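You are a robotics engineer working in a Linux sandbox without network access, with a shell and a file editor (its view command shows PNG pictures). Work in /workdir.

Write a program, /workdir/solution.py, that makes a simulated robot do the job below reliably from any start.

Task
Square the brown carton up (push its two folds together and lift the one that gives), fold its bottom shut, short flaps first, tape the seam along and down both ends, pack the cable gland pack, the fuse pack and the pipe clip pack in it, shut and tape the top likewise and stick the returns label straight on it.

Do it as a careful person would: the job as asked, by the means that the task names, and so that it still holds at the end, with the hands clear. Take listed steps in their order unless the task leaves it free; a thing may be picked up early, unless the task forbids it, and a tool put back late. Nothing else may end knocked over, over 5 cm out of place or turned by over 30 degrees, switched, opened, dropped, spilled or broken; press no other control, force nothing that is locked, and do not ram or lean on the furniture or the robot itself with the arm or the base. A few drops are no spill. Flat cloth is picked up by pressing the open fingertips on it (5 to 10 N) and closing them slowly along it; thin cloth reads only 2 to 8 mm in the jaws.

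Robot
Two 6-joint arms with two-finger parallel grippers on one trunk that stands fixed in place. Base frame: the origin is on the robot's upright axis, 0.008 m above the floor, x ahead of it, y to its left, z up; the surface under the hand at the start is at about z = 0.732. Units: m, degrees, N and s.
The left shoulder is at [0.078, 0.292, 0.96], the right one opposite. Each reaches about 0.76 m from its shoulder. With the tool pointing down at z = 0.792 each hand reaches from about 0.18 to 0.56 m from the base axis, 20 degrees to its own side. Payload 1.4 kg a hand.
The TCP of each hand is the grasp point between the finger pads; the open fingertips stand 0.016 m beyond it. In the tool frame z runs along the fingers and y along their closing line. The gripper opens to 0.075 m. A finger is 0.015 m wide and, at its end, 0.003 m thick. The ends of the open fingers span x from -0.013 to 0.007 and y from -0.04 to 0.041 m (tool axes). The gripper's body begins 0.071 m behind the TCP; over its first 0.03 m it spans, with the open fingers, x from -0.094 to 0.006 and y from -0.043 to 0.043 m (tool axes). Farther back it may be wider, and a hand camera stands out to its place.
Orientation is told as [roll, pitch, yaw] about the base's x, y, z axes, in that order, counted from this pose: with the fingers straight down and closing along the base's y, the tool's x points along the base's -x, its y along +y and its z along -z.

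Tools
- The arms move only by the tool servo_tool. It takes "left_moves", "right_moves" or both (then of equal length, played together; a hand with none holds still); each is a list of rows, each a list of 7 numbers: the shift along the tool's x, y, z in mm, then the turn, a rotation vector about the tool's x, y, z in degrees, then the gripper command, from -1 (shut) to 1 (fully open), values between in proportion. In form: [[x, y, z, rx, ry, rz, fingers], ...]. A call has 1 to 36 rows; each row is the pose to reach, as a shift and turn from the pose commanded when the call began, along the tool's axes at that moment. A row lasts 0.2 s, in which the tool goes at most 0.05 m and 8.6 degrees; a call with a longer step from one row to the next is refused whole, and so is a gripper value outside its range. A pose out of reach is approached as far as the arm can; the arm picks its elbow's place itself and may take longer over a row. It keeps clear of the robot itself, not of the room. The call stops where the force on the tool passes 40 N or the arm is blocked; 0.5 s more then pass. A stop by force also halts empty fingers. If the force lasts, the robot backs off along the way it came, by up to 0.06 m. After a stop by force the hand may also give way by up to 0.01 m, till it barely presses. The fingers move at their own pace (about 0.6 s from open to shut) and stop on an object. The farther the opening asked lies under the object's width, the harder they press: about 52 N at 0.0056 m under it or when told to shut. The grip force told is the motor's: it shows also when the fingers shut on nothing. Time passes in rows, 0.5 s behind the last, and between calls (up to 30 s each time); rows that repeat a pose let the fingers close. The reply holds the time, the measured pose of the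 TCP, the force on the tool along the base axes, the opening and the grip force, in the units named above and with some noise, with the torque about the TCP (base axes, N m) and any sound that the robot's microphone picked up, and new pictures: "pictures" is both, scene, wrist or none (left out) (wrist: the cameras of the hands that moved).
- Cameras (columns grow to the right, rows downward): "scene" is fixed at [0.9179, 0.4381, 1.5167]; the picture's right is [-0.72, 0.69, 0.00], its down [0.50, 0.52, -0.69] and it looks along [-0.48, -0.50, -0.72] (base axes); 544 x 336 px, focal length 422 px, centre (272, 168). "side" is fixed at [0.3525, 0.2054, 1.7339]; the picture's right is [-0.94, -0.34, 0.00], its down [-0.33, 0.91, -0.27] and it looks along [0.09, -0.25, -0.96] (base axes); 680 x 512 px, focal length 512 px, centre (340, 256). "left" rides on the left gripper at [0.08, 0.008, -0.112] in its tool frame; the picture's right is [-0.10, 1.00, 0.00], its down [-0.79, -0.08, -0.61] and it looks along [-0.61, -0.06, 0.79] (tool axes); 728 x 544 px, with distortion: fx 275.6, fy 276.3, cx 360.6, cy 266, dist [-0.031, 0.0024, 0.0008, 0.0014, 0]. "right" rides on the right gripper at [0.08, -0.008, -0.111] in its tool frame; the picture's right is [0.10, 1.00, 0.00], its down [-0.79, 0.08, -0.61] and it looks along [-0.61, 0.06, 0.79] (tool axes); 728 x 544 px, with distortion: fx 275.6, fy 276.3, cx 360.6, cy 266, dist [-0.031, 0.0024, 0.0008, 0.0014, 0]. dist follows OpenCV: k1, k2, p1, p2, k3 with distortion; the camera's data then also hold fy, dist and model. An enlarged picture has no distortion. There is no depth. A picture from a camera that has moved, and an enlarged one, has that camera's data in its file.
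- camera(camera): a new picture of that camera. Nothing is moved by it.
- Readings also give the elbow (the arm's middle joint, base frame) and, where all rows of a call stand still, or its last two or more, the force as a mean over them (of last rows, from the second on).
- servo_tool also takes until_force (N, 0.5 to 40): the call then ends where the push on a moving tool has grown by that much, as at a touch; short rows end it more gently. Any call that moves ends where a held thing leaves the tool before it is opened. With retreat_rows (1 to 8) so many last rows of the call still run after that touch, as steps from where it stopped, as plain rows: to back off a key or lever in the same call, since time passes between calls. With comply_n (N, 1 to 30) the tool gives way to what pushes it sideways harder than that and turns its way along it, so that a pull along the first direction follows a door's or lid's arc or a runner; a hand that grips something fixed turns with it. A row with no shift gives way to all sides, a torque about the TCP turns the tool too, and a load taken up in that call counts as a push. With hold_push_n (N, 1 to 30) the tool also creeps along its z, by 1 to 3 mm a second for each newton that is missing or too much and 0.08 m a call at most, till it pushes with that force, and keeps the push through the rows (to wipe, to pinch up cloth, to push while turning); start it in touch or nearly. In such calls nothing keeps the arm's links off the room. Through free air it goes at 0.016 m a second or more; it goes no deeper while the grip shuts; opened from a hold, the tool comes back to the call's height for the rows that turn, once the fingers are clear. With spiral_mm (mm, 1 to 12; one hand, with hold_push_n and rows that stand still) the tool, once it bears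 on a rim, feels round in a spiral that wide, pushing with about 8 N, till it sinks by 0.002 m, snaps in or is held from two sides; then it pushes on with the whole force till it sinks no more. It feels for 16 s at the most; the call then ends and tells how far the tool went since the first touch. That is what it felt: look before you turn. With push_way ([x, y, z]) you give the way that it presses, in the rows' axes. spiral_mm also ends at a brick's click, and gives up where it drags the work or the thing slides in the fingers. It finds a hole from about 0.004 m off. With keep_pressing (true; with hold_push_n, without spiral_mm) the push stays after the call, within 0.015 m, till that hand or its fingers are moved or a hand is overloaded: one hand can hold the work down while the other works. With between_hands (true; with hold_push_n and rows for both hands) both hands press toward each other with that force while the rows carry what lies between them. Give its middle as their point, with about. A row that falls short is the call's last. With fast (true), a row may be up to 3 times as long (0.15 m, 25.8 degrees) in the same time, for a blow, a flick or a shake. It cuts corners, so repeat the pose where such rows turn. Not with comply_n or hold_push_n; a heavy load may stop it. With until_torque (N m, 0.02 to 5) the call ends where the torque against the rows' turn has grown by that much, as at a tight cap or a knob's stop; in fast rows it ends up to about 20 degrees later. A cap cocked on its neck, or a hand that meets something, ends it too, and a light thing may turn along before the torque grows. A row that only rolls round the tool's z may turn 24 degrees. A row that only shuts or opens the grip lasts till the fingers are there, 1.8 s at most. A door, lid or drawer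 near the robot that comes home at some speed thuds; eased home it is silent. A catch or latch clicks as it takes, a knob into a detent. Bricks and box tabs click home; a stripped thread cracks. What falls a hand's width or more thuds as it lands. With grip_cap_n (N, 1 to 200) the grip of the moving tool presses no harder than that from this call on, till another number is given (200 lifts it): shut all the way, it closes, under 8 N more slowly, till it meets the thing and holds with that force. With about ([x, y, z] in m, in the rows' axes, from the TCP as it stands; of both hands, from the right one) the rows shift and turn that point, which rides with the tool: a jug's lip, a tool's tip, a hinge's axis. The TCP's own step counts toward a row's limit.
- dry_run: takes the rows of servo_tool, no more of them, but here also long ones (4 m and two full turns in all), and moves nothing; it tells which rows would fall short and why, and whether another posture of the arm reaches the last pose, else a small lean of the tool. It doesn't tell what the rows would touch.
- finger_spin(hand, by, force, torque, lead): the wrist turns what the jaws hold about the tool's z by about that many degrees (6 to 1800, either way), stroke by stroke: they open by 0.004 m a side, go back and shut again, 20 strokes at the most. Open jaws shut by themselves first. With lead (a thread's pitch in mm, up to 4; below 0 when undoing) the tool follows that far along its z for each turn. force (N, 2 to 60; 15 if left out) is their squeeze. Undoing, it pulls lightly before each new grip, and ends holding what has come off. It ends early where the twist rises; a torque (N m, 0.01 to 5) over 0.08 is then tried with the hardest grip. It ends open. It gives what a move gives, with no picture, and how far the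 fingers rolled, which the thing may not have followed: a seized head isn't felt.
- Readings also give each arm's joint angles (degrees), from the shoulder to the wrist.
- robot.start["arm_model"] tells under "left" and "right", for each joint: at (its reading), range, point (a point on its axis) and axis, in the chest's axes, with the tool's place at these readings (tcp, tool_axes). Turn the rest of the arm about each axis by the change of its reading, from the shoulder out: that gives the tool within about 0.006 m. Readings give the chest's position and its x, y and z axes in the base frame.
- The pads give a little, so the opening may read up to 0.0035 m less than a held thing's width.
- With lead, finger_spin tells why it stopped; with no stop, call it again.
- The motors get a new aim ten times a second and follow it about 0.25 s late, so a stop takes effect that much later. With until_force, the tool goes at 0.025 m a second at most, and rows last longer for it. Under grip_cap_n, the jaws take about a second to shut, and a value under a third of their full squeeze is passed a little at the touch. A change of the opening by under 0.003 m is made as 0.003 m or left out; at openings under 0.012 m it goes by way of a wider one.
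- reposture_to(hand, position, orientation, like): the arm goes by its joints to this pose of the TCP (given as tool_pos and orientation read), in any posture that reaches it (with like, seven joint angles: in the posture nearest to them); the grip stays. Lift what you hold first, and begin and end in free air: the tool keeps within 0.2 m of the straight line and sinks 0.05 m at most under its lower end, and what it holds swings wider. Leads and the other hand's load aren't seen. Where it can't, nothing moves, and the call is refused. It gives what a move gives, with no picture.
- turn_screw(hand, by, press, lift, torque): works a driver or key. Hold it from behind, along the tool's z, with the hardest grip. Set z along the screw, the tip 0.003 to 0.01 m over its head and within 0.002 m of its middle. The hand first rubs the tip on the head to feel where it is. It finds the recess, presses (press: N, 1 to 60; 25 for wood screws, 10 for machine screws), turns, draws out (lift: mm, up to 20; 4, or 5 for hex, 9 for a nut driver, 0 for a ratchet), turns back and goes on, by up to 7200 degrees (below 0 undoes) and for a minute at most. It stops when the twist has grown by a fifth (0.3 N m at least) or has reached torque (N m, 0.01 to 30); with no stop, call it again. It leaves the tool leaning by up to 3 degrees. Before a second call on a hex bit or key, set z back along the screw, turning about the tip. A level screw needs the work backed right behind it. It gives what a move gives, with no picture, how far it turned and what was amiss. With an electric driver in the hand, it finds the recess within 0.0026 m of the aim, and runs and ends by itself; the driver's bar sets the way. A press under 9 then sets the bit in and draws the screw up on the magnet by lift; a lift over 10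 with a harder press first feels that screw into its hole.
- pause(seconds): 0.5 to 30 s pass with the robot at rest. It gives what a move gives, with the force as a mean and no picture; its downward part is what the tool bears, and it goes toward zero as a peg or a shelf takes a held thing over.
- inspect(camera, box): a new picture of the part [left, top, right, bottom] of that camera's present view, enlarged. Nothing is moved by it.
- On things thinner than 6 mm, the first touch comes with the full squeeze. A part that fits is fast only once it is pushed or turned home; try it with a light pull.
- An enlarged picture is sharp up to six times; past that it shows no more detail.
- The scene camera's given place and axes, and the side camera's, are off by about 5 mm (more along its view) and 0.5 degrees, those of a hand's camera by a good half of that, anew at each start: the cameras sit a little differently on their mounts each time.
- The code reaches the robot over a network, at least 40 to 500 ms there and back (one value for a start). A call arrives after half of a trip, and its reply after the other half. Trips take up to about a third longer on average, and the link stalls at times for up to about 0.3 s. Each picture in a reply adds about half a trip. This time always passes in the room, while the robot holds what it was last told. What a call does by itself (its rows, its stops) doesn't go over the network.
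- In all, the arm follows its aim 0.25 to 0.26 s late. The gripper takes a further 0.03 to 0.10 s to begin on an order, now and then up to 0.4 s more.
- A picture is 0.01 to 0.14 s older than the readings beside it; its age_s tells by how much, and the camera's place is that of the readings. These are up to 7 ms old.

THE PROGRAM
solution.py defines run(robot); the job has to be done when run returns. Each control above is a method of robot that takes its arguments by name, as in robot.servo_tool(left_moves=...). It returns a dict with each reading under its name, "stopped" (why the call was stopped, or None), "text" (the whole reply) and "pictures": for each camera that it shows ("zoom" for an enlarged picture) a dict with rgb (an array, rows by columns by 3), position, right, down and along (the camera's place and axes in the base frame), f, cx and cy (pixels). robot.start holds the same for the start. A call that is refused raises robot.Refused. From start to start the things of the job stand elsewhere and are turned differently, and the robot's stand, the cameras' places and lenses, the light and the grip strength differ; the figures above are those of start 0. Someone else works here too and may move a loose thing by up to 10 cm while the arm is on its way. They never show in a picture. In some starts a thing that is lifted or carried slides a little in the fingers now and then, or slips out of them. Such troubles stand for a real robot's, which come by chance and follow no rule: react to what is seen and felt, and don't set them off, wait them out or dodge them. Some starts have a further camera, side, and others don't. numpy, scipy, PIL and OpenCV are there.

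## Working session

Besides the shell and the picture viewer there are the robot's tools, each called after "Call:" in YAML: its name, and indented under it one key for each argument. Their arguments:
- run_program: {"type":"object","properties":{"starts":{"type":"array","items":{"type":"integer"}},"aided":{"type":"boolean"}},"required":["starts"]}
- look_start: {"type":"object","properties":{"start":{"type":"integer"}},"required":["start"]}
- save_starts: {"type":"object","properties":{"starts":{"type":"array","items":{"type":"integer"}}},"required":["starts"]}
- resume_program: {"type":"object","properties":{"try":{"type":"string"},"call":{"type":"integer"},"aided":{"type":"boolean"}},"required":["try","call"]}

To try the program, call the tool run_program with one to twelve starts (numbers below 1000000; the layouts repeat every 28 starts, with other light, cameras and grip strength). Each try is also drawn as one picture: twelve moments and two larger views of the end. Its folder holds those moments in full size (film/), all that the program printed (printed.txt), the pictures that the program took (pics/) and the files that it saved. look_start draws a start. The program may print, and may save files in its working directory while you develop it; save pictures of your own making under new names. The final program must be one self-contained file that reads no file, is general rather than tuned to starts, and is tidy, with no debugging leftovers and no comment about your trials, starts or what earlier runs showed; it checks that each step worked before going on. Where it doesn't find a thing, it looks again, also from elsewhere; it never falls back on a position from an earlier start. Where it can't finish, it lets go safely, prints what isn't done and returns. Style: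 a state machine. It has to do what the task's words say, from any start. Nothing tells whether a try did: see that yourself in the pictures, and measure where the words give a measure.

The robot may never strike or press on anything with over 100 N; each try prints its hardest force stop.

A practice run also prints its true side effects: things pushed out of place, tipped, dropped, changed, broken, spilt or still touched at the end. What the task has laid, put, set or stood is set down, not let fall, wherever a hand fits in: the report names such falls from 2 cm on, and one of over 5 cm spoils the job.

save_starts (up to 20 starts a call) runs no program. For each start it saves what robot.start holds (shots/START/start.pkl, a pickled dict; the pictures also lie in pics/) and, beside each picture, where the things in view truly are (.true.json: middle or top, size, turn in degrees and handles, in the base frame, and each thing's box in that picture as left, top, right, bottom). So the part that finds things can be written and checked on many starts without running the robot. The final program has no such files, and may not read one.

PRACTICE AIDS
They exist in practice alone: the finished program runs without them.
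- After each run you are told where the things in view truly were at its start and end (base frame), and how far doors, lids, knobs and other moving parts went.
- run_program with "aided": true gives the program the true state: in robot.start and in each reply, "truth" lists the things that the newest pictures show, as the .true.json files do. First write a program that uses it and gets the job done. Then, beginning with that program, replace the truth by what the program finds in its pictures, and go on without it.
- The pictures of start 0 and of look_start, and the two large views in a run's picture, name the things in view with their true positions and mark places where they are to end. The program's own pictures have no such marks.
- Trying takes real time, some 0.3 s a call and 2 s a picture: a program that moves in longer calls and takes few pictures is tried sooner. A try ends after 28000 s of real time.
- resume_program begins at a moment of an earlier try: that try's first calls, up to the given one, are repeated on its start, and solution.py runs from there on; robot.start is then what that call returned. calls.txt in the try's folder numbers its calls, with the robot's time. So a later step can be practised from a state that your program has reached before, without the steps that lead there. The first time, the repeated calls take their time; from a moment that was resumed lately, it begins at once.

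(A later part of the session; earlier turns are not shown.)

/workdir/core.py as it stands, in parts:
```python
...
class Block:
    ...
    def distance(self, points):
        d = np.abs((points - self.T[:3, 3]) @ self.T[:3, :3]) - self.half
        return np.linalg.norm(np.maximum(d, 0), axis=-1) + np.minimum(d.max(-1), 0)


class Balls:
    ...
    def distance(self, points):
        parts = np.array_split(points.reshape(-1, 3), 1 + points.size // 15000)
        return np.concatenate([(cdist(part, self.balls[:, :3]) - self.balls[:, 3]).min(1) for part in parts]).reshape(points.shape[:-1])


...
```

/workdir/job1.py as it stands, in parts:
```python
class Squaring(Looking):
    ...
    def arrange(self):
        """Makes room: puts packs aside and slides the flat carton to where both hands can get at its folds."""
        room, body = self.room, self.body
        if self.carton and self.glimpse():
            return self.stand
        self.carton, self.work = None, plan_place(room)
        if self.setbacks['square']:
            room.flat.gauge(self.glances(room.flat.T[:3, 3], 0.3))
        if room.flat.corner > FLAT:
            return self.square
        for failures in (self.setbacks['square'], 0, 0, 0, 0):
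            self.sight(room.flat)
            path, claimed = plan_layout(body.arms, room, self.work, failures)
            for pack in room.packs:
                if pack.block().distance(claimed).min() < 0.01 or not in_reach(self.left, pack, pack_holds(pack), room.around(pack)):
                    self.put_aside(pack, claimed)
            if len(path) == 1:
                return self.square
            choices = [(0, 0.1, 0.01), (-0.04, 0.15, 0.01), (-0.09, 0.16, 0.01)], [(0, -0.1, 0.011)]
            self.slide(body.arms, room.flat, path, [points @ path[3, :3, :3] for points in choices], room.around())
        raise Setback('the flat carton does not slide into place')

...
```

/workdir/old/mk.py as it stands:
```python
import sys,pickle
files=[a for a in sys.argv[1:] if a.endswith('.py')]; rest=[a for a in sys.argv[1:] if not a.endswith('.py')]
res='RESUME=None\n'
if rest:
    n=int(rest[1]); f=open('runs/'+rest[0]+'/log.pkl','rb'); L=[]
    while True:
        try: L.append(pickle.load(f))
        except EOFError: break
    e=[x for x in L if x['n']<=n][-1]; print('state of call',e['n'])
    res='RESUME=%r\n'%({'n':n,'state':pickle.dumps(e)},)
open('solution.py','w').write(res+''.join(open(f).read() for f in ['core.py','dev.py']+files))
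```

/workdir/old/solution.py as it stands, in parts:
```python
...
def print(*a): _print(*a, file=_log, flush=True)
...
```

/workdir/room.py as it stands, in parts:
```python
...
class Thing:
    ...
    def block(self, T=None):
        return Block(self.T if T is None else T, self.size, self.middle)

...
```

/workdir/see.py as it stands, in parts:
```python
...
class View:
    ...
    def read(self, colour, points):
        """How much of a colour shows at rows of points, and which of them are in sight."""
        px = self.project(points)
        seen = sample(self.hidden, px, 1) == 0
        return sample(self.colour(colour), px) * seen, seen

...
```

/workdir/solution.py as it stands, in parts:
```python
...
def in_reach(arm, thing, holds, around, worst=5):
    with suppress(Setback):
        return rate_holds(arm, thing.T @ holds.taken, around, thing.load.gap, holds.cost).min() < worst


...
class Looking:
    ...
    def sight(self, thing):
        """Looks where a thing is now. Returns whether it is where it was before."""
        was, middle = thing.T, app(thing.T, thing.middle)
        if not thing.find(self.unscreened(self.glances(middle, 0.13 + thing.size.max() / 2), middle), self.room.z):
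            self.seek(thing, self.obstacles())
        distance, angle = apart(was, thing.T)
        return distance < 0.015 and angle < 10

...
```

```bash
cd /workdir && python3 - <<'E'
s=open('job1.py').read()
s=s.replace("""        for failures in (self.setbacks['square'], 0, 0, 0, 0):
            self.sight(room.flat)""","""        margin = -0.005 if self.cramped else 0.01
        for failures in (self.setbacks['square'], 0, 0, 0, 0):
            self.sight(room.flat)""")
s=s.replace("if pack.block().distance(claimed).min() < 0.01 or not in_reach(self.left","if pack.block().distance(claimed).min() < margin or not in_reach(self.left")
open('job1.py','w').write(s)
E
sed -n 6,28p job1.py; python3 mk.py final && cp solution.py old/final_205.py && mkdir -p old/src205 && cp core.py plan.py see.py room.py step?.py job?.py old/src205/ && python3 -c "
import ast,re
s=open('solution.py').read(); t=ast.parse(s)
names=[n.name for n in ast.walk(t) if isinstance(n,(ast.FunctionDef,ast.ClassDef))]
print('unused',[n for n in set(names) if len(re.findall(r'\b'+n+r'\b',s))<2 and not n.startswith('__')])
print('max line',max(map(len,s.splitlines())),len(s.splitlines()))
print(re.findall(r'.*(?:open\(|pickle|truth|np\.load|imread|imwrite).*',s))
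"; diff old/final_199.py solution.py | grep -c '^[<>]'; python3 -m pyflakes solution.py 2>&1 | head
```

```text
    def arrange(self):
        """Makes room: puts packs aside and slides the flat carton to where both hands can get at its folds."""
        room, body = self.room, self.body
        if self.carton and self.glimpse():
            return self.stand
        self.carton, self.work = None, plan_place(room)
        if self.setbacks['square']:
            room.flat.gauge(self.glances(room.flat.T[:3, 3], 0.3))
        if room.flat.corner > FLAT:
            return self.square
        margin = -0.005 if self.cramped else 0.01
        for failures in (self.setbacks['square'], 0, 0, 0, 0):
            self.sight(room.flat)
            path, claimed = plan_layout(body.arms, room, self.work, failures)
            for pack in room.packs:
                if pack.block().distance(claimed).min() < margin or not in_reach(self.left, pack, pack_holds(pack), room.around(pack)):
                    self.put_aside(pack, claimed)
            if len(path) == 1:
                return self.square
            choices = [(0, 0.1, 0.01), (-0.04, 0.15, 0.01), (-0.09, 0.16, 0.01)], [(0, -0.1, 0.011)]
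            self.slide(body.arms, room.flat, path, [points @ path[3, :3, :3] for points in choices], room.around())
        raise Setback('the flat carton does not slide into place')

unused []
max line 147 2925
[]
89
python3.13: No module named pyflakes
```

Call:
run_program:
  starts: [555,556,557,558,559,560,561,562]

```text
start 555: the program ran to its end; ended at 1150 s after 721 calls; force stops 0; side effects: none; picture: runs/205_start555/film.png
truly, at the start (base frame, m): cable gland pack middle [0.324, 0.29, 0.751], turned -86.0 degrees; brown carton inside top [0.493, 0.095, 0.809], turned -111.0 degrees; fuse pack middle [0.514, 0.427, 0.741], turned 118.0 degrees; pipe clip pack middle [0.372, 0.435, 0.75], turned -1.0 degrees; returns label middle [0.554, 0.307, 0.806], turned -88.0 degrees; brown carton back bottom flap middle [0.398, -0.029, 0.742], turned to 0.0 degrees (shut 90.0, open 0.0); brown carton right bottom flap middle [0.389, -0.063, 0.735], turned to -0.0 degrees (shut 90.0, open 0.0); brown carton front bottom flap middle [0.452, 0.111, 0.732], turned to 0.0 degrees (shut 90.0, open 0.0); brown carton back wall middle [0.481, -0.061, 0.742], turned to 178.0 degrees (shut 90.0, open 0.0); brown carton right wall middle [0.468, -0.094, 0.735], turned to 2.0 degrees (shut 90.0, open 0.0); brown carton left bottom flap middle [0.468, 0.142, 0.739], turned to 0.0 degrees (shut 90.0, open 0.0); brown carton left wall middle [0.547, 0.111, 0.739], turned to 2.0 degrees (shut 90.0, open 0.0); brown carton back top flap middle [0.564, -0.093, 0.742], turned to 0.0 degrees (shut 90.0, open 0.0); brown carton right top flap middle [0.548, -0.125, 0.735], turned to -0.0 degrees (shut 90.0, open 0.0); label feeder middle [0.58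, 0.308, 0.768], turned -88.0 degrees; brown carton front top flap middle [0.618, 0.047, 0.732], turned to 0.0 degrees (shut 90.0, open 0.0)
truly, at the end (base frame, m): brown carton middle [0.488, -0.036, 0.783], turned -42.0 degrees; cable gland pack middle [0.498, -0.097, 0.758], turned -49.0 degrees; brown carton inside top [0.437, -0.093, 0.738], turned -42.0 degrees; fuse pack middle [0.479, -0.135, 0.787], turned 137.0 degrees; pipe clip pack middle [0.45, -0.15, 0.757], turned -40.0 degrees; returns label middle [0.461, -0.07, 0.836], turned -132.0 degrees; brown carton back top flap middle [0.415, -0.125, 0.834], turned to 90.2 degrees (shut 90.0, open 0.0); brown carton back wall middle [0.389, -0.153, 0.783], turned to 92.1 degrees (shut 90.0, open 0.0); brown carton right top flap middle [0.492, -0.145, 0.83], turned to 90.0 degrees (shut 90.0, open 0.0); brown carton left top flap middle [0.385, -0.044, 0.83], turned to 90.0 degrees (shut 90.0, open 0.0); brown carton front top flap middle [0.463, -0.065, 0.834], turned to 90.3 degrees (shut 90.0, open 0.0); blue tape gun middle [0.485, -0.4, 0.76], turned 11.0 degrees; brown carton right wall middle [0.521, -0.17, 0.783], turned to 87.9 degrees (shut 90.0, open 0.0); brown carton back bottom flap middle [0.415, -0.125, 0.732], turned to 90.0 degrees (shut 90.0, open 0.0); brown carton left wall middle [0.356, -0.02, 0.783], turned to 87.9 degrees (shut 90.0, open 0.0); label feeder middle [0.58, 0.308, 0.768], turned -88.0 degrees
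truly, parts that move: brown carton back bottom flap turns from 90 (shut) to 0 (open) degrees: 0 at the start, -7.9 to 90.3 on the way, 90 at the end; brown carton right bottom flap turns from 90 (shut) to 0 (open) degrees: -0 at the start, -0 to 112.3 on the way, 89.7 at the end; brown carton front bottom flap turns from 90 (shut) to 0 (open) degrees: 0 at the start, -1.5 to 90.3 on the way, 90 at the end; brown carton back wall turns from 90 (shut) to 0 (open) degrees: 178 at the start, 45 to 178 on the way, 92.1 at the end; brown carton right wall turns from 90 (shut) to 0 (open) degrees: 2 at the start, 2 to 135 on the way, 87.9 at the end; brown carton left bottom flap turns from 90 (shut) to 0 (open) degrees: 0 at the start, 0 to 115.3 on the way, 89.7 at the end; brown carton left wall turns from 90 (shut) to 0 (open) degrees: 2 at the start, 2 to 135 on the way, 87.9 at the end; brown carton back top flap turns from 90 (shut) to 0 (open) degrees: 0 at the start, -0.3 to 90.3 on the way, 90.2 at the end
The job is done.

start 556: the program ran to its end; ended at 1209 s after 883 calls; force stops 0; side effects: none; picture: runs/205_start556/film.png
truly, at the start (base frame, m): brown carton middle [0.387, -0.242, 0.738], turned -105.0 degrees; cable gland pack middle [0.33, 0.02, 0.756], turned 42.0 degrees; brown carton inside top [0.343, -0.231, 0.815], turned -105.0 degrees; fuse pack middle [0.451, -0.008, 0.746], turned -155.0 degrees; pipe clip pack middle [0.535, 0.15, 0.755], turned 135.0 degrees; returns label middle [0.63, -0.014, 0.812], turned -109.0 degrees; brown carton left bottom flap middle [0.313, -0.186, 0.745], turned to 0.0 degrees (shut 90.0, open 0.0); brown carton front bottom flap middle [0.301, -0.219, 0.738], turned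 to 0.0 degrees (shut 90.0, open 0.0); brown carton left wall middle [0.396, -0.208, 0.745], turned to 2.0 degrees (shut 90.0, open 0.0); brown carton back bottom flap middle [0.262, -0.364, 0.747], turned to 0.0 degrees (shut 90.0, open 0.0); brown carton left top flap middle [0.478, -0.23, 0.745], turned to 0.0 degrees (shut 90.0, open 0.0); brown carton back wall middle [0.348, -0.387, 0.747], turned to 178.0 degrees (shut 90.0, open 0.0); brown carton front top flap middle [0.473, -0.265, 0.738], turned to 0.0 degrees (shut 90.0, open 0.0); brown carton back top flap middle [0.434, -0.41, 0.747], turned to 0.0 degrees (shut 90.0, open 0.0); label feeder middle [0.655, -0.022, 0.774], turned -109.0 degrees; blue tape gun middle [0.403, -0.612, 0.765], turned -20.0 degrees
truly, at the end (base frame, m): brown carton middle [0.474, -0.065, 0.789], turned -44.0 degrees; cable gland pack middle [0.476, -0.127, 0.764], turned 133.0 degrees; brown carton inside top [0.42, -0.12, 0.744], turned -44.0 degrees; fuse pack middle [0.46, -0.16, 0.793], turned 135.0 degrees; pipe clip pack middle [0.431, -0.179, 0.763], turned 138.0 degrees; returns label middle [0.448, -0.097, 0.842], turned -134.0 degrees; brown carton back top flap middle [0.397, -0.151, 0.839], turned to 90.2 degrees (shut 90.0, open 0.0); brown carton back wall middle [0.37, -0.179, 0.789], turned to 92.1 degrees (shut 90.0, open 0.0); brown carton right top flap middle [0.474, -0.174, 0.836], turned to 90.0 degrees (shut 90.0, open 0.0); brown carton left top flap middle [0.37, -0.07, 0.836], turned to 90.0 degrees (shut 90.0, open 0.0); brown carton front top flap middle [0.447, -0.092, 0.839], turned to 90.3 degrees (shut 90.0, open 0.0); brown carton right wall middle [0.502, -0.2, 0.789], turned to 87.9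 degrees (shut 90.0, open 0.0); brown carton back bottom flap middle [0.397, -0.151, 0.738], turned to 90.0 degrees (shut 90.0, open 0.0); brown carton left wall middle [0.342, -0.044, 0.789], turned to 87.9 degrees (shut 90.0, open 0.0); brown carton left bottom flap middle [0.37, -0.07, 0.742], turned to 89.7 degrees (shut 90.0, open 0.0); brown carton front bottom flap middle [0.447, -0.092, 0.738], turned to 90.0 degrees (shut 90.0, open 0.0)
truly, parts that move: brown carton left bottom flap turns from 90 (shut) to 0 (open) degrees: 0 at the start, 0 to 113.6 on the way, 89.7 at the end; brown carton front bottom flap turns from 90 (shut) to 0 (open) degrees: 0 at the start, -2.2 to 90.3 on the way, 90 at the end; brown carton left wall turns from 90 (shut) to 0 (open) degrees: 2 at the start, 2 to 135 on the way, 87.9 at the end; brown carton back bottom flap turns from 90 (shut) to 0 (open) degrees: 0 at the start, -12.7 to 90.3 on the way, 90 at the end; brown carton left top flap turns from 90 (shut) to 0 (open) degrees: 0 at the start, 0 to 113.9 on the way, 90 at the end; brown carton back wall turns from 90 (shut) to 0 (open) degrees: 178 at the start, 45 to 178 on the way, 92.1 at the end; brown carton front top flap turns from 90 (shut) to 0 (open) degrees: 0 at the start, -8.8 to 90.3 on the way, 90.3 at the end; brown carton back top flap turns from 90 (shut) to 0 (open) degrees: 0 at the start, -0.3 to 90.3 on the way, 90.2 at the end
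start_tape: an arm has been stopped
The job is done.

start 557: the program ran to its end; ended at 1146 s after 748 calls; force stops 0; side effects: none; picture: runs/205_start557/film.png
truly, at the start (base frame, m): brown carton middle [0.392, -0.165, 0.74], turned -102.0 degrees; cable gland pack middle [0.598, 0.221, 0.759], turned 178.0 degrees; brown carton inside top [0.348, -0.155, 0.817], turned -102.0 degrees; fuse pack middle [0.456, -0.01, 0.749], turned -13.0 degrees; pipe clip pack middle [0.581, 0.022, 0.758], turned 168.0 degrees; returns label middle [0.698, -0.005, 0.814], turned -101.0 degrees; brown carton front bottom flap middle [0.305, -0.146, 0.74], turned to 0.0 degrees (shut 90.0, open 0.0); brown carton left bottom flap middle [0.316, -0.112, 0.747], turned to 0.0 degrees (shut 90.0, open 0.0); brown carton back bottom flap middle [0.273, -0.293, 0.749], turned to 0.0 degrees (shut 90.0, open 0.0); brown carton left wall middle [0.399, -0.13, 0.747], turned to 2.0 degrees (shut 90.0, open 0.0); brown carton back wall middle [0.36, -0.311, 0.749], turned to 178.0 degrees (shut 90.0, open 0.0); brown carton left top flap middle [0.482, -0.148, 0.747], turned to 0.0 degrees (shut 90.0, open 0.0); brown carton front top flap middle [0.479, -0.183, 0.74], turned to 0.0 degrees (shut 90.0, open 0.0); brown carton back top flap middle [0.447, -0.33, 0.749], turned to 0.0 degrees (shut 90.0, open 0.0)
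truly, at the end (base frame, m): brown carton middle [0.503, -0.048, 0.791], turned -42.0 degrees; cable gland pack middle [0.507, -0.102, 0.766], turned 132.0 degrees; brown carton inside top [0.452, -0.105, 0.746], turned -42.0 degrees; fuse pack middle [0.493, -0.141, 0.795], turned -43.0 degrees; pipe clip pack middle [0.469, -0.165, 0.765], turned 140.0 degrees; returns label middle [0.482, -0.085, 0.844], turned -132.0 degrees; brown carton back top flap middle [0.43, -0.138, 0.842], turned to 90.2 degrees (shut 90.0, open 0.0); brown carton back wall middle [0.404, -0.166, 0.791], turned to 92.1 degrees (shut 90.0, open 0.0); brown carton right top flap middle [0.508, -0.158, 0.838], turned to 90.0 degrees (shut 90.0, open 0.0); brown carton left top flap middle [0.4, -0.057, 0.838], turned to 90.0 degrees (shut 90.0, open 0.0); brown carton front top flap middle [0.478, -0.077, 0.841], turned to 90.3 degrees (shut 90.0, open 0.0); brown carton right wall middle [0.537, -0.182, 0.791], turned to 87.9 degrees (shut 90.0, open 0.0); brown carton back bottom flap middle [0.43, -0.138, 0.74], turned to 90.0 degrees (shut 90.0, open 0.0); brown carton left wall middle [0.371, -0.032, 0.791], turned to 87.9 degrees (shut 90.0, open 0.0); brown carton left bottom flap middle [0.4, -0.057, 0.744], turned to 89.7 degrees (shut 90.0, open 0.0); brown carton front bottom flap middle [0.478, -0.077, 0.74], turned to 90.0 degrees (shut 90.0, open 0.0)
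truly, parts that move: brown carton front bottom flap turns from 90 (shut) to 0 (open) degrees: 0 at the start, 0 to 90.3 on the way, 90 at the end; brown carton left bottom flap turns from 90 (shut) to 0 (open) degrees: 0 at the start, 0 to 110.7 on the way, 89.7 at the end; brown carton back bottom flap turns from 90 (shut) to 0 (open) degrees: 0 at the start, -8.4 to 90.3 on the way, 90 at the end; brown carton left wall turns from 90 (shut) to 0 (open) degrees: 2 at the start, 2 to 135 on the way, 87.9 at the end; brown carton back wall turns from 90 (shut) to 0 (open) degrees: 178 at the start, 45 to 178 on the way, 92.1 at the end; brown carton left top flap turns from 90 (shut) to 0 (open) degrees: 0 at the start, 0 to 116.5 on the way, 90 at the end; brown carton front top flap turns from 90 (shut) to 0 (open) degrees: 0 at the start, -9.4 to 90.3 on the way, 90.3 at the end; brown carton back top flap turns from 90 (shut) to 0 (open) degrees: 0 at the start, -0.6 to 90.3 on the way, 90.2 at the end
The job is done.

start 558: the program ran to its end; ended at 977 s after 722 calls; force stops 0; side effects: none; picture: runs/205_start558/film.png
truly, at the start (base frame, m): brown carton middle [0.381, -0.164, 0.746], turned -8.0 degrees; cable gland pack middle [0.314, 0.105, 0.764], turned -75.0 degrees; brown carton inside top [0.374, -0.208, 0.823], turned -8.0 degrees; fuse pack middle [0.479, 0.254, 0.754], turned 36.0 degrees; pipe clip pack middle [0.45, 0.106, 0.763], turned 132.0 degrees; returns label middle [0.563, 0.1, 0.82], turned -89.0 degrees; brown carton left wall middle [0.346, -0.159, 0.753], turned to 2.0 degrees (shut 90.0, open 0.0); brown carton left top flap middle [0.358, -0.075, 0.753], turned to 0.0 degrees (shut 90.0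, open 0.0); brown carton left bottom flap middle [0.334, -0.243, 0.753], turned to 0.0 degrees (shut 90.0, open 0.0); brown carton front top flap middle [0.393, -0.076, 0.746], turned to 0.0 degrees (shut 90.0, open 0.0); brown carton front bottom flap middle [0.368, -0.252, 0.746], turned to 0.0 degrees (shut 90.0, open 0.0); brown carton back wall middle [0.529, -0.186, 0.755], turned to 178.0 degrees (shut 90.0, open 0.0); brown carton back top flap middle [0.542, -0.098, 0.755], turned to 0.0 degrees (shut 90.0, open 0.0); brown carton back bottom flap middle [0.516, -0.274, 0.755], turned to 0.0 degrees (shut 90.0, open 0.0); brown carton right top flap middle [0.576, -0.107, 0.749], turned to -0.0 degrees (shut 90.0, open 0.0); brown carton right bottom flap middle [0.552, -0.275, 0.749], turned to -0.0 degrees (shut 90.0, open 0.0)
truly, at the end (base frame, m): brown carton middle [0.475, -0.051, 0.797], turned -43.0 degrees; cable gland pack middle [0.485, -0.106, 0.772], turned -46.0 degrees; brown carton inside top [0.423, -0.107, 0.752], turned -43.0 degrees; fuse pack middle [0.465, -0.145, 0.801], turned -44.0 degrees; pipe clip pack middle [0.445, -0.169, 0.771], turned 137.0 degrees; returns label middle [0.452, -0.082, 0.85], turned -131.0 degrees; brown carton back top flap middle [0.401, -0.139, 0.847], turned to 90.2 degrees (shut 90.0, open 0.0); brown carton back wall middle [0.375, -0.167, 0.797], turned to 92.1 degrees (shut 90.0, open 0.0); brown carton right top flap middle [0.478, -0.16, 0.844], turned to 90.0 degrees (shut 90.0, open 0.0); brown carton left top flap middle [0.372, -0.058, 0.844], turned to 90.0 degrees (shut 90.0, open 0.0); brown carton front top flap middle [0.449, -0.079, 0.847], turned to 90.3 degrees (shut 90.0, open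 0.0); brown carton right wall middle [0.507, -0.185, 0.797], turned to 87.9 degrees (shut 90.0, open 0.0); brown carton back bottom flap middle [0.401, -0.139, 0.746], turned to 90.0 degrees (shut 90.0, open 0.0); brown carton left wall middle [0.343, -0.033, 0.797], turned to 87.9 degrees (shut 90.0, open 0.0); brown carton left bottom flap middle [0.372, -0.058, 0.75], turned to 89.7 degrees (shut 90.0, open 0.0); brown carton front bottom flap middle [0.449, -0.079, 0.746], turned to 90.0 degrees (shut 90.0, open 0.0)
truly, parts that move: brown carton left wall turns from 90 (shut) to 0 (open) degrees: 2 at the start, 2 to 135 on the way, 87.9 at the end; brown carton left top flap turns from 90 (shut) to 0 (open) degrees: 0 at the start, 0 to 117.7 on the way, 90 at the end; brown carton left bottom flap turns from 90 (shut) to 0 (open) degrees: 0 at the start, 0 to 112.9 on the way, 89.7 at the end; brown carton front top flap turns from 90 (shut) to 0 (open) degrees: 0 at the start, -8.8 to 90.3 on the way, 90.3 at the end; brown carton front bottom flap turns from 90 (shut) to 0 (open) degrees: 0 at the start, -2 to 90.3 on the way, 90 at the end; brown carton back wall turns from 90 (shut) to 0 (open) degrees: 178 at the start, 45 to 178 on the way, 92.1 at the end; brown carton back top flap turns from 90 (shut) to 0 (open) degrees: 0 at the start, -0.4 to 90.3 on the way, 90.2 at the end; brown carton back bottom flap turns from 90 (shut) to 0 (open) degrees: 0 at the start, -12.2 to 90.3 on the way, 90 at the end
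The job is done.

start 559: the program ran to its end; ended at 1112 s after 844 calls; force stops 0; side effects: none; picture: runs/205_start559/film.png
truly, at the start (base frame, m): brown carton middle [0.493, -0.226, 0.734], turned -95.0 degrees; cable gland pack middle [0.484, 0.003, 0.752], turned -179.0 degrees; brown carton inside top [0.449, -0.222, 0.811], turned -95.0 degrees; fuse pack middle [0.647, 0.027, 0.742], turned 58.0 degrees; pipe clip pack middle [0.672, 0.164, 0.751], turned 104.0 degrees; returns label middle [0.731, -0.032, 0.807], turned -106.0 degrees; brown carton front bottom flap middle [0.405, -0.218, 0.734], turned to 0.0 degrees (shut 90.0, open 0.0); brown carton left bottom flap middle [0.412, -0.183, 0.74], turned to 0.0 degrees (shut 90.0, open 0.0); brown carton back bottom flap middle [0.391, -0.367, 0.743], turned to 0.0 degrees (shut 90.0, open 0.0); brown carton right bottom flap middle [0.391, -0.402, 0.737], turned to -0.0 degrees (shut 90.0, open 0.0); brown carton left wall middle [0.497, -0.191, 0.74], turned to 2.0 degrees (shut 90.0, open 0.0); brown carton back wall middle [0.479, -0.375, 0.743], turned to 178.0 degrees (shut 90.0, open 0.0); brown carton right wall middle [0.476, -0.411, 0.737], turned to 2.0 degrees (shut 90.0, open 0.0); brown carton left top flap middle [0.581, -0.199, 0.74], turned to 0.0 degrees (shut 90.0, open 0.0); brown carton front top flap middle [0.582, -0.235, 0.734], turned to 0.0 degrees (shut 90.0, open 0.0); brown carton back top flap middle [0.568, -0.384, 0.743], turned to 0.0 degrees (shut 90.0, open 0.0)
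truly, at the end (base frame, m): brown carton middle [0.53, -0.07, 0.785], turned -40.0 degrees; cable gland pack middle [0.548, -0.13, 0.759], turned 135.0 degrees; brown carton inside top [0.48, -0.129, 0.74], turned -40.0 degrees; fuse pack middle [0.529, -0.17, 0.789], turned -41.0 degrees; pipe clip pack middle [0.501, -0.186, 0.758], turned 141.0 degrees; returns label middle [0.507, -0.103, 0.837], turned -130.0 degrees; brown carton back top flap middle [0.459, -0.162, 0.835], turned to 90.2 degrees (shut 90.0, open 0.0); brown carton back wall middle [0.435, -0.191, 0.785], turned to 91.9 degrees (shut 90.0, open 0.0); brown carton left top flap middle [0.426, -0.083, 0.831], turned to 90.0 degrees (shut 90.0, open 0.0); brown carton right top flap middle [0.538, -0.179, 0.831], turned to 90.0 degrees (shut 90.0, open 0.0); brown carton front top flap middle [0.505, -0.1, 0.835], turned to 90.3 degrees (shut 90.0, open 0.0); brown carton left wall middle [0.396, -0.059, 0.785], turned to 88.1 degrees (shut 90.0, open 0.0); brown carton back bottom flap middle [0.459, -0.162, 0.734], turned to 90.0 degrees (shut 90.0, open 0.0); brown carton right wall middle [0.568, -0.203, 0.785], turned to 88.1 degrees (shut 90.0, open 0.0); brown carton left bottom flap middle [0.426, -0.083, 0.738], turned to 89.7 degrees (shut 90.0, open 0.0); brown carton front bottom flap middle [0.505, -0.1, 0.734], turned to 90.0 degrees (shut 90.0, open 0.0)
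truly, parts that move: brown carton front bottom flap turns from 90 (shut) to 0 (open) degrees: 0 at the start, -4 to 90.3 on the way, 90 at the end; brown carton left bottom flap turns from 90 (shut) to 0 (open) degrees: 0 at the start, 0 to 113.7 on the way, 89.7 at the end; brown carton back bottom flap turns from 90 (shut) to 0 (open) degrees: 0 at the start, -7.7 to 90.3 on the way, 90 at the end; brown carton right bottom flap turns from 90 (shut) to 0 (open) degrees: -0 at the start, -0 to 116.9 on the way, 89.7 at the end; brown carton left wall turns from 90 (shut) to 0 (open) degrees: 2 at the start, 2 to 135 on the way, 88.1 at the end; brown carton back wall turns from 90 (shut) to 0 (open) degrees: 178 at the start, 45 to 178 on the way, 91.9 at the end; brown carton right wall turns from 90 (shut) to 0 (open) degrees: 2 at the start, 2 to 135 on the way, 88.1 at the end; brown carton left top flap turns from 90 (shut) to 0 (open) degrees: 0 at the start, 0 to 113.8 on the way, 90 at the end
start_tape: an arm has been stopped
The job is done.

start 560: the program ran to its end; ended at 1049 s after 715 calls; force stops 0; side effects: none; picture: runs/205_start560/film.png
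truly, at the start (base frame, m): brown carton middle [0.435, -0.124, 0.744], turned -12.0 degrees; cable gland pack middle [0.339, 0.168, 0.763], turned -89.0 degrees; brown carton inside top [0.426, -0.168, 0.821], turned -12.0 degrees; fuse pack middle [0.453, 0.214, 0.753], turned -22.0 degrees; pipe clip pack middle [0.441, 0.32, 0.762], turned 171.0 degrees; returns label middle [0.566, 0.17, 0.818], turned -117.0 degrees; brown carton left wall middle [0.401, -0.117, 0.751], turned to 2.0 degrees (shut 90.0, open 0.0); brown carton left top flap middle [0.418, -0.034, 0.751], turned to 0.0 degrees (shut 90.0, open 0.0); brown carton left bottom flap middle [0.383, -0.2, 0.751], turned to 0.0 degrees (shut 90.0, open 0.0); brown carton front top flap middle [0.453, -0.037, 0.744], turned to 0.0 degrees (shut 90.0, open 0.0); brown carton front bottom flap middle [0.417, -0.211, 0.744], turned to 0.0 degrees (shut 90.0, open 0.0); brown carton back wall middle [0.582, -0.154, 0.754], turned to 178.0 degrees (shut 90.0, open 0.0); brown carton back top flap middle [0.6, -0.067, 0.754], turned to 0.0 degrees (shut 90.0, open 0.0); brown carton back bottom flap middle [0.564, -0.241, 0.754], turned to 0.0 degrees (shut 90.0, open 0.0); brown carton right top flap middle [0.633, -0.078, 0.747], turned to -0.0 degrees (shut 90.0, open 0.0); label feeder middle [0.589, 0.158, 0.78], turned -117.0 degrees
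truly, at the end (base frame, m): brown carton middle [0.49, -0.038, 0.795], turned -43.0 degrees; cable gland pack middle [0.502, -0.099, 0.77], turned -49.0 degrees; brown carton inside top [0.438, -0.094, 0.75], turned -43.0 degrees; fuse pack middle [0.477, -0.129, 0.799], turned -44.0 degrees; returns label middle [0.465, -0.072, 0.848], turned -133.0 degrees; brown carton back top flap middle [0.415, -0.125, 0.846], turned to 90.2 degrees (shut 90.0, open 0.0); brown carton back wall middle [0.389, -0.153, 0.795], turned to 92.1 degrees (shut 90.0, open 0.0); brown carton right top flap middle [0.493, -0.147, 0.842], turned to 90.0 degrees (shut 90.0, open 0.0); brown carton left top flap middle [0.387, -0.044, 0.842], turned to 90.0 degrees (shut 90.0, open 0.0); brown carton front top flap middle [0.464, -0.065, 0.846], turned to 90.3 degrees (shut 90.0, open 0.0); brown carton right wall middle [0.521, -0.172, 0.795], turned to 87.9 degrees (shut 90.0, open 0.0); brown carton back bottom flap middle [0.415, -0.125, 0.744], turned to 90.0 degrees (shut 90.0, open 0.0); brown carton left wall middle [0.358, -0.019, 0.795], turned to 87.9 degrees (shut 90.0, open 0.0); brown carton left bottom flap middle [0.387, -0.044, 0.748], turned to 89.7 degrees (shut 90.0, open 0.0); blue tape gun middle [0.506, -0.49, 0.772], turned 8.0 degrees; brown carton front bottom flap middle [0.464, -0.065, 0.744], turned to 90.0 degrees (shut 90.0, open 0.0)
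truly, parts that move: brown carton left wall turns from 90 (shut) to 0 (open) degrees: 2 at the start, 2 to 135 on the way, 87.9 at the end; brown carton left top flap turns from 90 (shut) to 0 (open) degrees: 0 at the start, 0 to 115.1 on the way, 90 at the end; brown carton left bottom flap turns from 90 (shut) to 0 (open) degrees: 0 at the start, 0 to 113.6 on the way, 89.7 at the end; brown carton front top flap turns from 90 (shut) to 0 (open) degrees: 0 at the start, -9.1 to 90.3 on the way, 90.3 at the end; brown carton front bottom flap turns from 90 (shut) to 0 (open) degrees: 0 at the start, -4.9 to 90.3 on the way, 90 at the end; brown carton back wall turns from 90 (shut) to 0 (open) degrees: 178 at the start, 45 to 178 on the way, 92.1 at the end; brown carton back top flap turns from 90 (shut) to 0 (open) degrees: 0 at the start, -0.5 to 90.3 on the way, 90.2 at the end; brown carton back bottom flap turns from 90 (shut) to 0 (open) degrees: 0 at the start, -15.1 to 90.3 on the way, 90 at the end
The job is done.

start 561: the program ran to its end; ended at 1067 s after 784 calls; force stops 0; side effects: none; picture: runs/205_start561/film.png
truly, at the start (base frame, m): brown carton middle [0.35, -0.22, 0.744], turned -111.0 degrees; cable gland pack middle [0.439, -0.015, 0.763], turned 166.0 degrees; brown carton inside top [0.308, -0.204, 0.821], turned -111.0 degrees; fuse pack middle [0.6, -0.193, 0.753], turned -44.0 degrees; pipe clip pack middle [0.535, 0.129, 0.762], turned -127.0 degrees; returns label middle [0.614, -0.011, 0.818], turned -121.0 degrees; brown carton front bottom flap middle [0.267, -0.188, 0.744], turned to 0.0 degrees (shut 90.0, open 0.0); brown carton back wall middle [0.295, -0.36, 0.754], turned to 178.0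 degrees (shut 90.0, open 0.0); brown carton left wall middle [0.362, -0.188, 0.751], turned to 2.0 degrees (shut 90.0, open 0.0); brown carton left bottom flap middle [0.283, -0.157, 0.751], turned to 0.0 degrees (shut 90.0, open 0.0); brown carton back bottom flap middle [0.212, -0.328, 0.754], turned to 0.0 degrees (shut 90.0, open 0.0); brown carton front top flap middle [0.432, -0.253, 0.744], turned to 0.0 degrees (shut 90.0, open 0.0); brown carton left top flap middle [0.442, -0.219, 0.751], turned to 0.0 degrees (shut 90.0, open 0.0); brown carton back top flap middle [0.378, -0.392, 0.754], turned to 0.0 degrees (shut 90.0, open 0.0); leaflet middle [0.627, -0.418, 0.875], turned -133.0 degrees; blue tape gun middle [0.174, -0.596, 0.772], turned -33.0 degrees
truly, at the end (base frame, m): brown carton middle [0.48, -0.072, 0.795], turned -43.0 degrees; cable gland pack middle [0.484, -0.129, 0.77], turned 131.0 degrees; brown carton inside top [0.428, -0.127, 0.75], turned -43.0 degrees; fuse pack middle [0.471, -0.163, 0.8], turned -43.0 degrees; pipe clip pack middle [0.442, -0.185, 0.769], turned 139.0 degrees; returns label middle [0.45, -0.103, 0.848], turned -133.0 degrees; brown carton back top flap middle [0.404, -0.159, 0.846], turned to 90.2 degrees (shut 90.0, open 0.0); brown carton back wall middle [0.378, -0.187, 0.795], turned to 91.9 degrees (shut 90.0, open 0.0); brown carton right top flap middle [0.482, -0.18, 0.842], turned to 90.0 degrees (shut 90.0, open 0.0); brown carton left top flap middle [0.376, -0.078, 0.842], turned to 90.0 degrees (shut 90.0, open 0.0); brown carton front top flap middle [0.454, -0.099, 0.846], turned to 90.3 degrees (shut 90.0, open 0.0); brown carton right wall middle [0.511, -0.206, 0.795], turned to 88.1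 degrees (shut 90.0, open 0.0); brown carton back bottom flap middle [0.404, -0.159, 0.744], turned to 90.0 degrees (shut 90.0, open 0.0); brown carton left wall middle [0.348, -0.053, 0.795], turned to 88.1 degrees (shut 90.0, open 0.0); brown carton left bottom flap middle [0.376, -0.078, 0.748], turned to 89.7 degrees (shut 90.0, open 0.0); brown carton front bottom flap middle [0.454, -0.099, 0.744], turned to 90.0 degrees (shut 90.0, open 0.0)
truly, parts that move: brown carton front bottom flap turns from 90 (shut) to 0 (open) degrees: 0 at the start, 0 to 90.3 on the way, 90 at the end; brown carton back wall turns from 90 (shut) to 0 (open) degrees: 178 at the start, 45 to 178 on the way, 91.9 at the end; brown carton left wall turns from 90 (shut) to 0 (open) degrees: 2 at the start, 2 to 135 on the way, 88.1 at the end; brown carton left bottom flap turns from 90 (shut) to 0 (open) degrees: 0 at the start, 0 to 113.7 on the way, 89.7 at the end; brown carton back bottom flap turns from 90 (shut) to 0 (open) degrees: 0 at the start, -12 to 90.3 on the way, 90 at the end; brown carton front top flap turns from 90 (shut) to 0 (open) degrees: 0 at the start, -8 to 90.3 on the way, 90.3 at the end; brown carton left top flap turns from 90 (shut) to 0 (open) degrees: 0 at the start, 0 to 112.8 on the way, 90 at the end; brown carton back top flap turns from 90 (shut) to 0 (open) degrees: 0 at the start, -0.7 to 90.3 on the way, 90.2 at the end
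arrange: the left arm cannot reach
The job is done.

start 562: the program ran to its end; ended at 1038 s after 745 calls; force stops 0; side effects: none; picture: runs/205_start562/film.png
truly, at the start (base frame, m): brown carton middle [0.43, -0.155, 0.739], turned -107.0 degrees; cable gland pack middle [0.368, 0.135, 0.757], turned -97.0 degrees; brown carton inside top [0.387, -0.142, 0.815], turned -107.0 degrees; fuse pack middle [0.414, 0.031, 0.747], turned 171.0 degrees; pipe clip pack middle [0.374, 0.286, 0.756], turned -104.0 degrees; returns label middle [0.582, 0.178, 0.812], turned -85.0 degrees; brown carton left bottom flap middle [0.359, -0.096, 0.745], turned to 0.0 degrees (shut 90.0, open 0.0); brown carton front bottom flap middle [0.345, -0.129, 0.739], turned to 0.0 degrees (shut 90.0, open 0.0); brown carton left wall middle [0.44, -0.122, 0.745], turned to 2.0 degrees (shut 90.0, open 0.0); brown carton back bottom flap middle [0.3, -0.272, 0.748], turned to 0.0 degrees (shut 90.0, open 0.0); brown carton back wall middle [0.385, -0.298, 0.748], turned to 178.0 degrees (shut 90.0, open 0.0); brown carton left top flap middle [0.521, -0.147, 0.745], turned to 0.0 degrees (shut 90.0, open 0.0); brown carton front top flap middle [0.514, -0.182, 0.739], turned to 0.0 degrees (shut 90.0, open 0.0); brown carton back top flap middle [0.469, -0.325, 0.748], turned to 0.0 degrees (shut 90.0, open 0.0)
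truly, at the end (base frame, m): brown carton middle [0.484, -0.023, 0.789], turned -41.0 degrees; cable gland pack middle [0.494, -0.087, 0.764], turned -44.0 degrees; brown carton inside top [0.434, -0.081, 0.745], turned -41.0 degrees; fuse pack middle [0.48, -0.118, 0.794], turned 139.0 degrees; pipe clip pack middle [0.455, -0.141, 0.763], turned 142.0 degrees; returns label middle [0.458, -0.054, 0.842], turned -130.0 degrees; brown carton back top flap middle [0.412, -0.113, 0.84], turned to 90.2 degrees (shut 90.0, open 0.0); brown carton back wall middle [0.387, -0.142, 0.789], turned to 92.0 degrees (shut 90.0, open 0.0); brown carton right top flap middle [0.49, -0.132, 0.836], turned to 90.0 degrees (shut 90.0, open 0.0); brown carton left top flap middle [0.381, -0.033, 0.836], turned to 90.0 degrees (shut 90.0, open 0.0); brown carton front top flap middle [0.459, -0.052, 0.84], turned to 90.3 degrees (shut 90.0, open 0.0); brown carton right wall middle [0.52, -0.156, 0.789], turned to 88.0 degrees (shut 90.0, open 0.0); brown carton back bottom flap middle [0.412, -0.113, 0.739], turned to 90.0 degrees (shut 90.0, open 0.0); brown carton left wall middle [0.351, -0.009, 0.789], turned to 88.0 degrees (shut 90.0, open 0.0); blue tape gun middle [0.43, -0.55, 0.766], turned -12.0 degrees; brown carton left bottom flap middle [0.381, -0.033, 0.742], turned to 89.7 degrees (shut 90.0, open 0.0)
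truly, parts that move: brown carton left bottom flap turns from 90 (shut) to 0 (open) degrees: 0 at the start, 0 to 113.2 on the way, 89.7 at the end; brown carton front bottom flap turns from 90 (shut) to 0 (open) degrees: 0 at the start, -2 to 90.3 on the way, 90 at the end; brown carton left wall turns from 90 (shut) to 0 (open) degrees: 2 at the start, 2 to 135 on the way, 88 at the end; brown carton back bottom flap turns from 90 (shut) to 0 (open) degrees: 0 at the start, -7.7 to 90.3 on the way, 90 at the end; brown carton back wall turns from 90 (shut) to 0 (open) degrees: 178 at the start, 45 to 178 on the way, 92 at the end; brown carton left top flap turns from 90 (shut) to 0 (open) degrees: 0 at the start, 0 to 115.5 on the way, 90 at the end; brown carton front top flap turns from 90 (shut) to 0 (open) degrees: 0 at the start, -7.1 to 90.3 on the way, 90.3 at the end; brown carton back top flap turns from 90 (shut) to 0 (open) degrees: 0 at the start, 0 to 90.3 on the way, 90.2 at the end
The job is done.
```

```bash
cd /workdir && cmp solution.py old/final_205.py && timeout 560 python3 ver.py 205 2>&1 | tail -12
```

```text
(no output)
```

View /workdir/v/m.png

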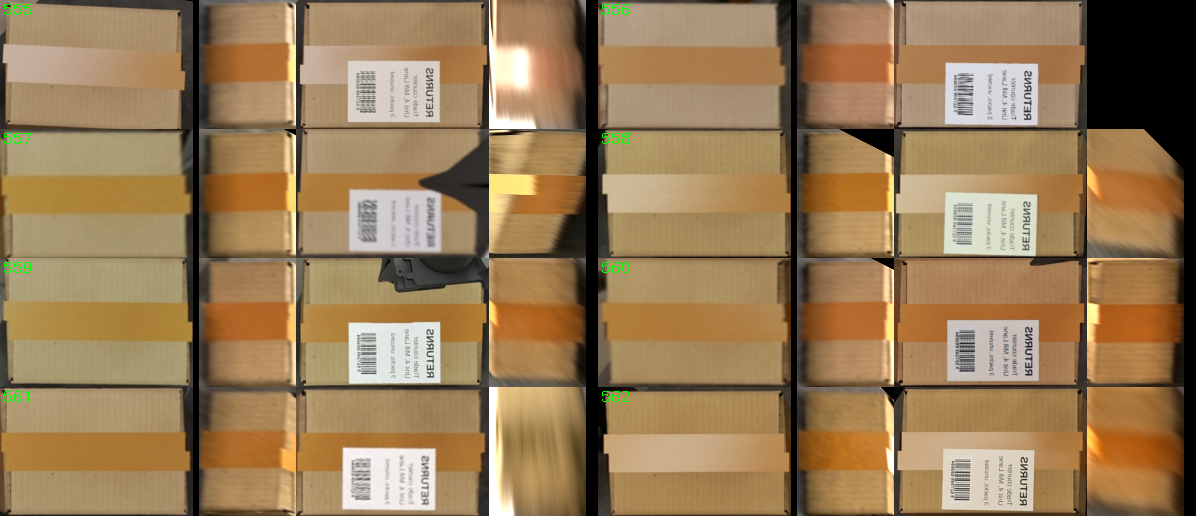

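```bash
cd /workdir && ls -la v/m.png && cat ver3.py
```

```text
-rw-r--r-- 1 agent agent 783444 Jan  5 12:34 v/m.png
"""ver3.py RUN start:x,y,yaw ...: raw crops of the right end after taping (true 'inside top' place given)"""
import sys,json,glob; A=sys.argv[1:]; sys.argv=sys.argv[:1]
import mk
exec(compile(mk.source(),'solution.py','exec'))
num=lambda f:int(f.split('/')[-1].split('_')[0]); rows=[]
for a in A[1:]:
    s,p=a.split(':'); x,y,yaw=map(float,p.split(',')); B=pose((x/1000,y/1000,.79),rot(Z,yaw)); E=app(B,.114*X)
    F=sorted(glob.glob('runs/%s_start%s/pics/*.png'%(A[0],s)),key=num); C=[]
    for f in [f for f in F if num(f)>=num(F[-1])-112]:
        d=json.load(open(f[:-4]+'.json')); d['rgb']=cv2.imread(f)[...,::-1]; v=View(d); w=v.T[:3,3]-E; px=v.project(E); h,wd=v.hidden.shape
        if 10<px[0]<wd-10 and 10<px[1]<(h-10 if 'zoom' in f or abs(px[0]-385)>130 else 260): C.append((unit(w)@B[:3,0],f,v,px,.11*v.f[0]/np.linalg.norm(w)))
    C.sort(key=lambda c:-c[0]); ims=[]; seen=[]
    for c,f,v,px,r in C:
        if len(ims)<2 and all(np.linalg.norm(v.T[:3,3]-p)>.03 for p in seen):
            seen.append(v.T[:3,3]); im=cv2.resize(cv2.getRectSubPix(v.rgb,(int(2*r),int(2*r)),tuple(map(float,px))),(150,150),interpolation=cv2.INTER_CUBIC)
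            im=(im*min(2.5,150/np.median(im[55:95,55:95,0]))).clip(0,255).astype('u1')[...,::-1].copy(); cv2.putText(im,'%s %s %.2f'%(s,f.split('/')[-1][:5],c),(2,12),0,.4,(0,255,0),1); ims.append(im)
    rows.append(np.hstack(ims+[np.zeros((150,150,3),'u1')]*(2-len(ims))))
rows+=[rows[0]*0]*(-len(rows)%4); cv2.imwrite('v/m2.png',np.vstack([np.hstack(rows[i:i+4]) for i in range(0,len(rows),4)]))
```

```bash
cd /workdir && timeout 300 python3 ver3.py 205 555:437,-93,-42 556:420,-120,-44 561:428,-127,-43 557:452,-105,-42 && ls -la v/m2.png
```

```text
-rw-r--r-- 1 agent agent 198901 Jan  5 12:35 v/m2.png
```

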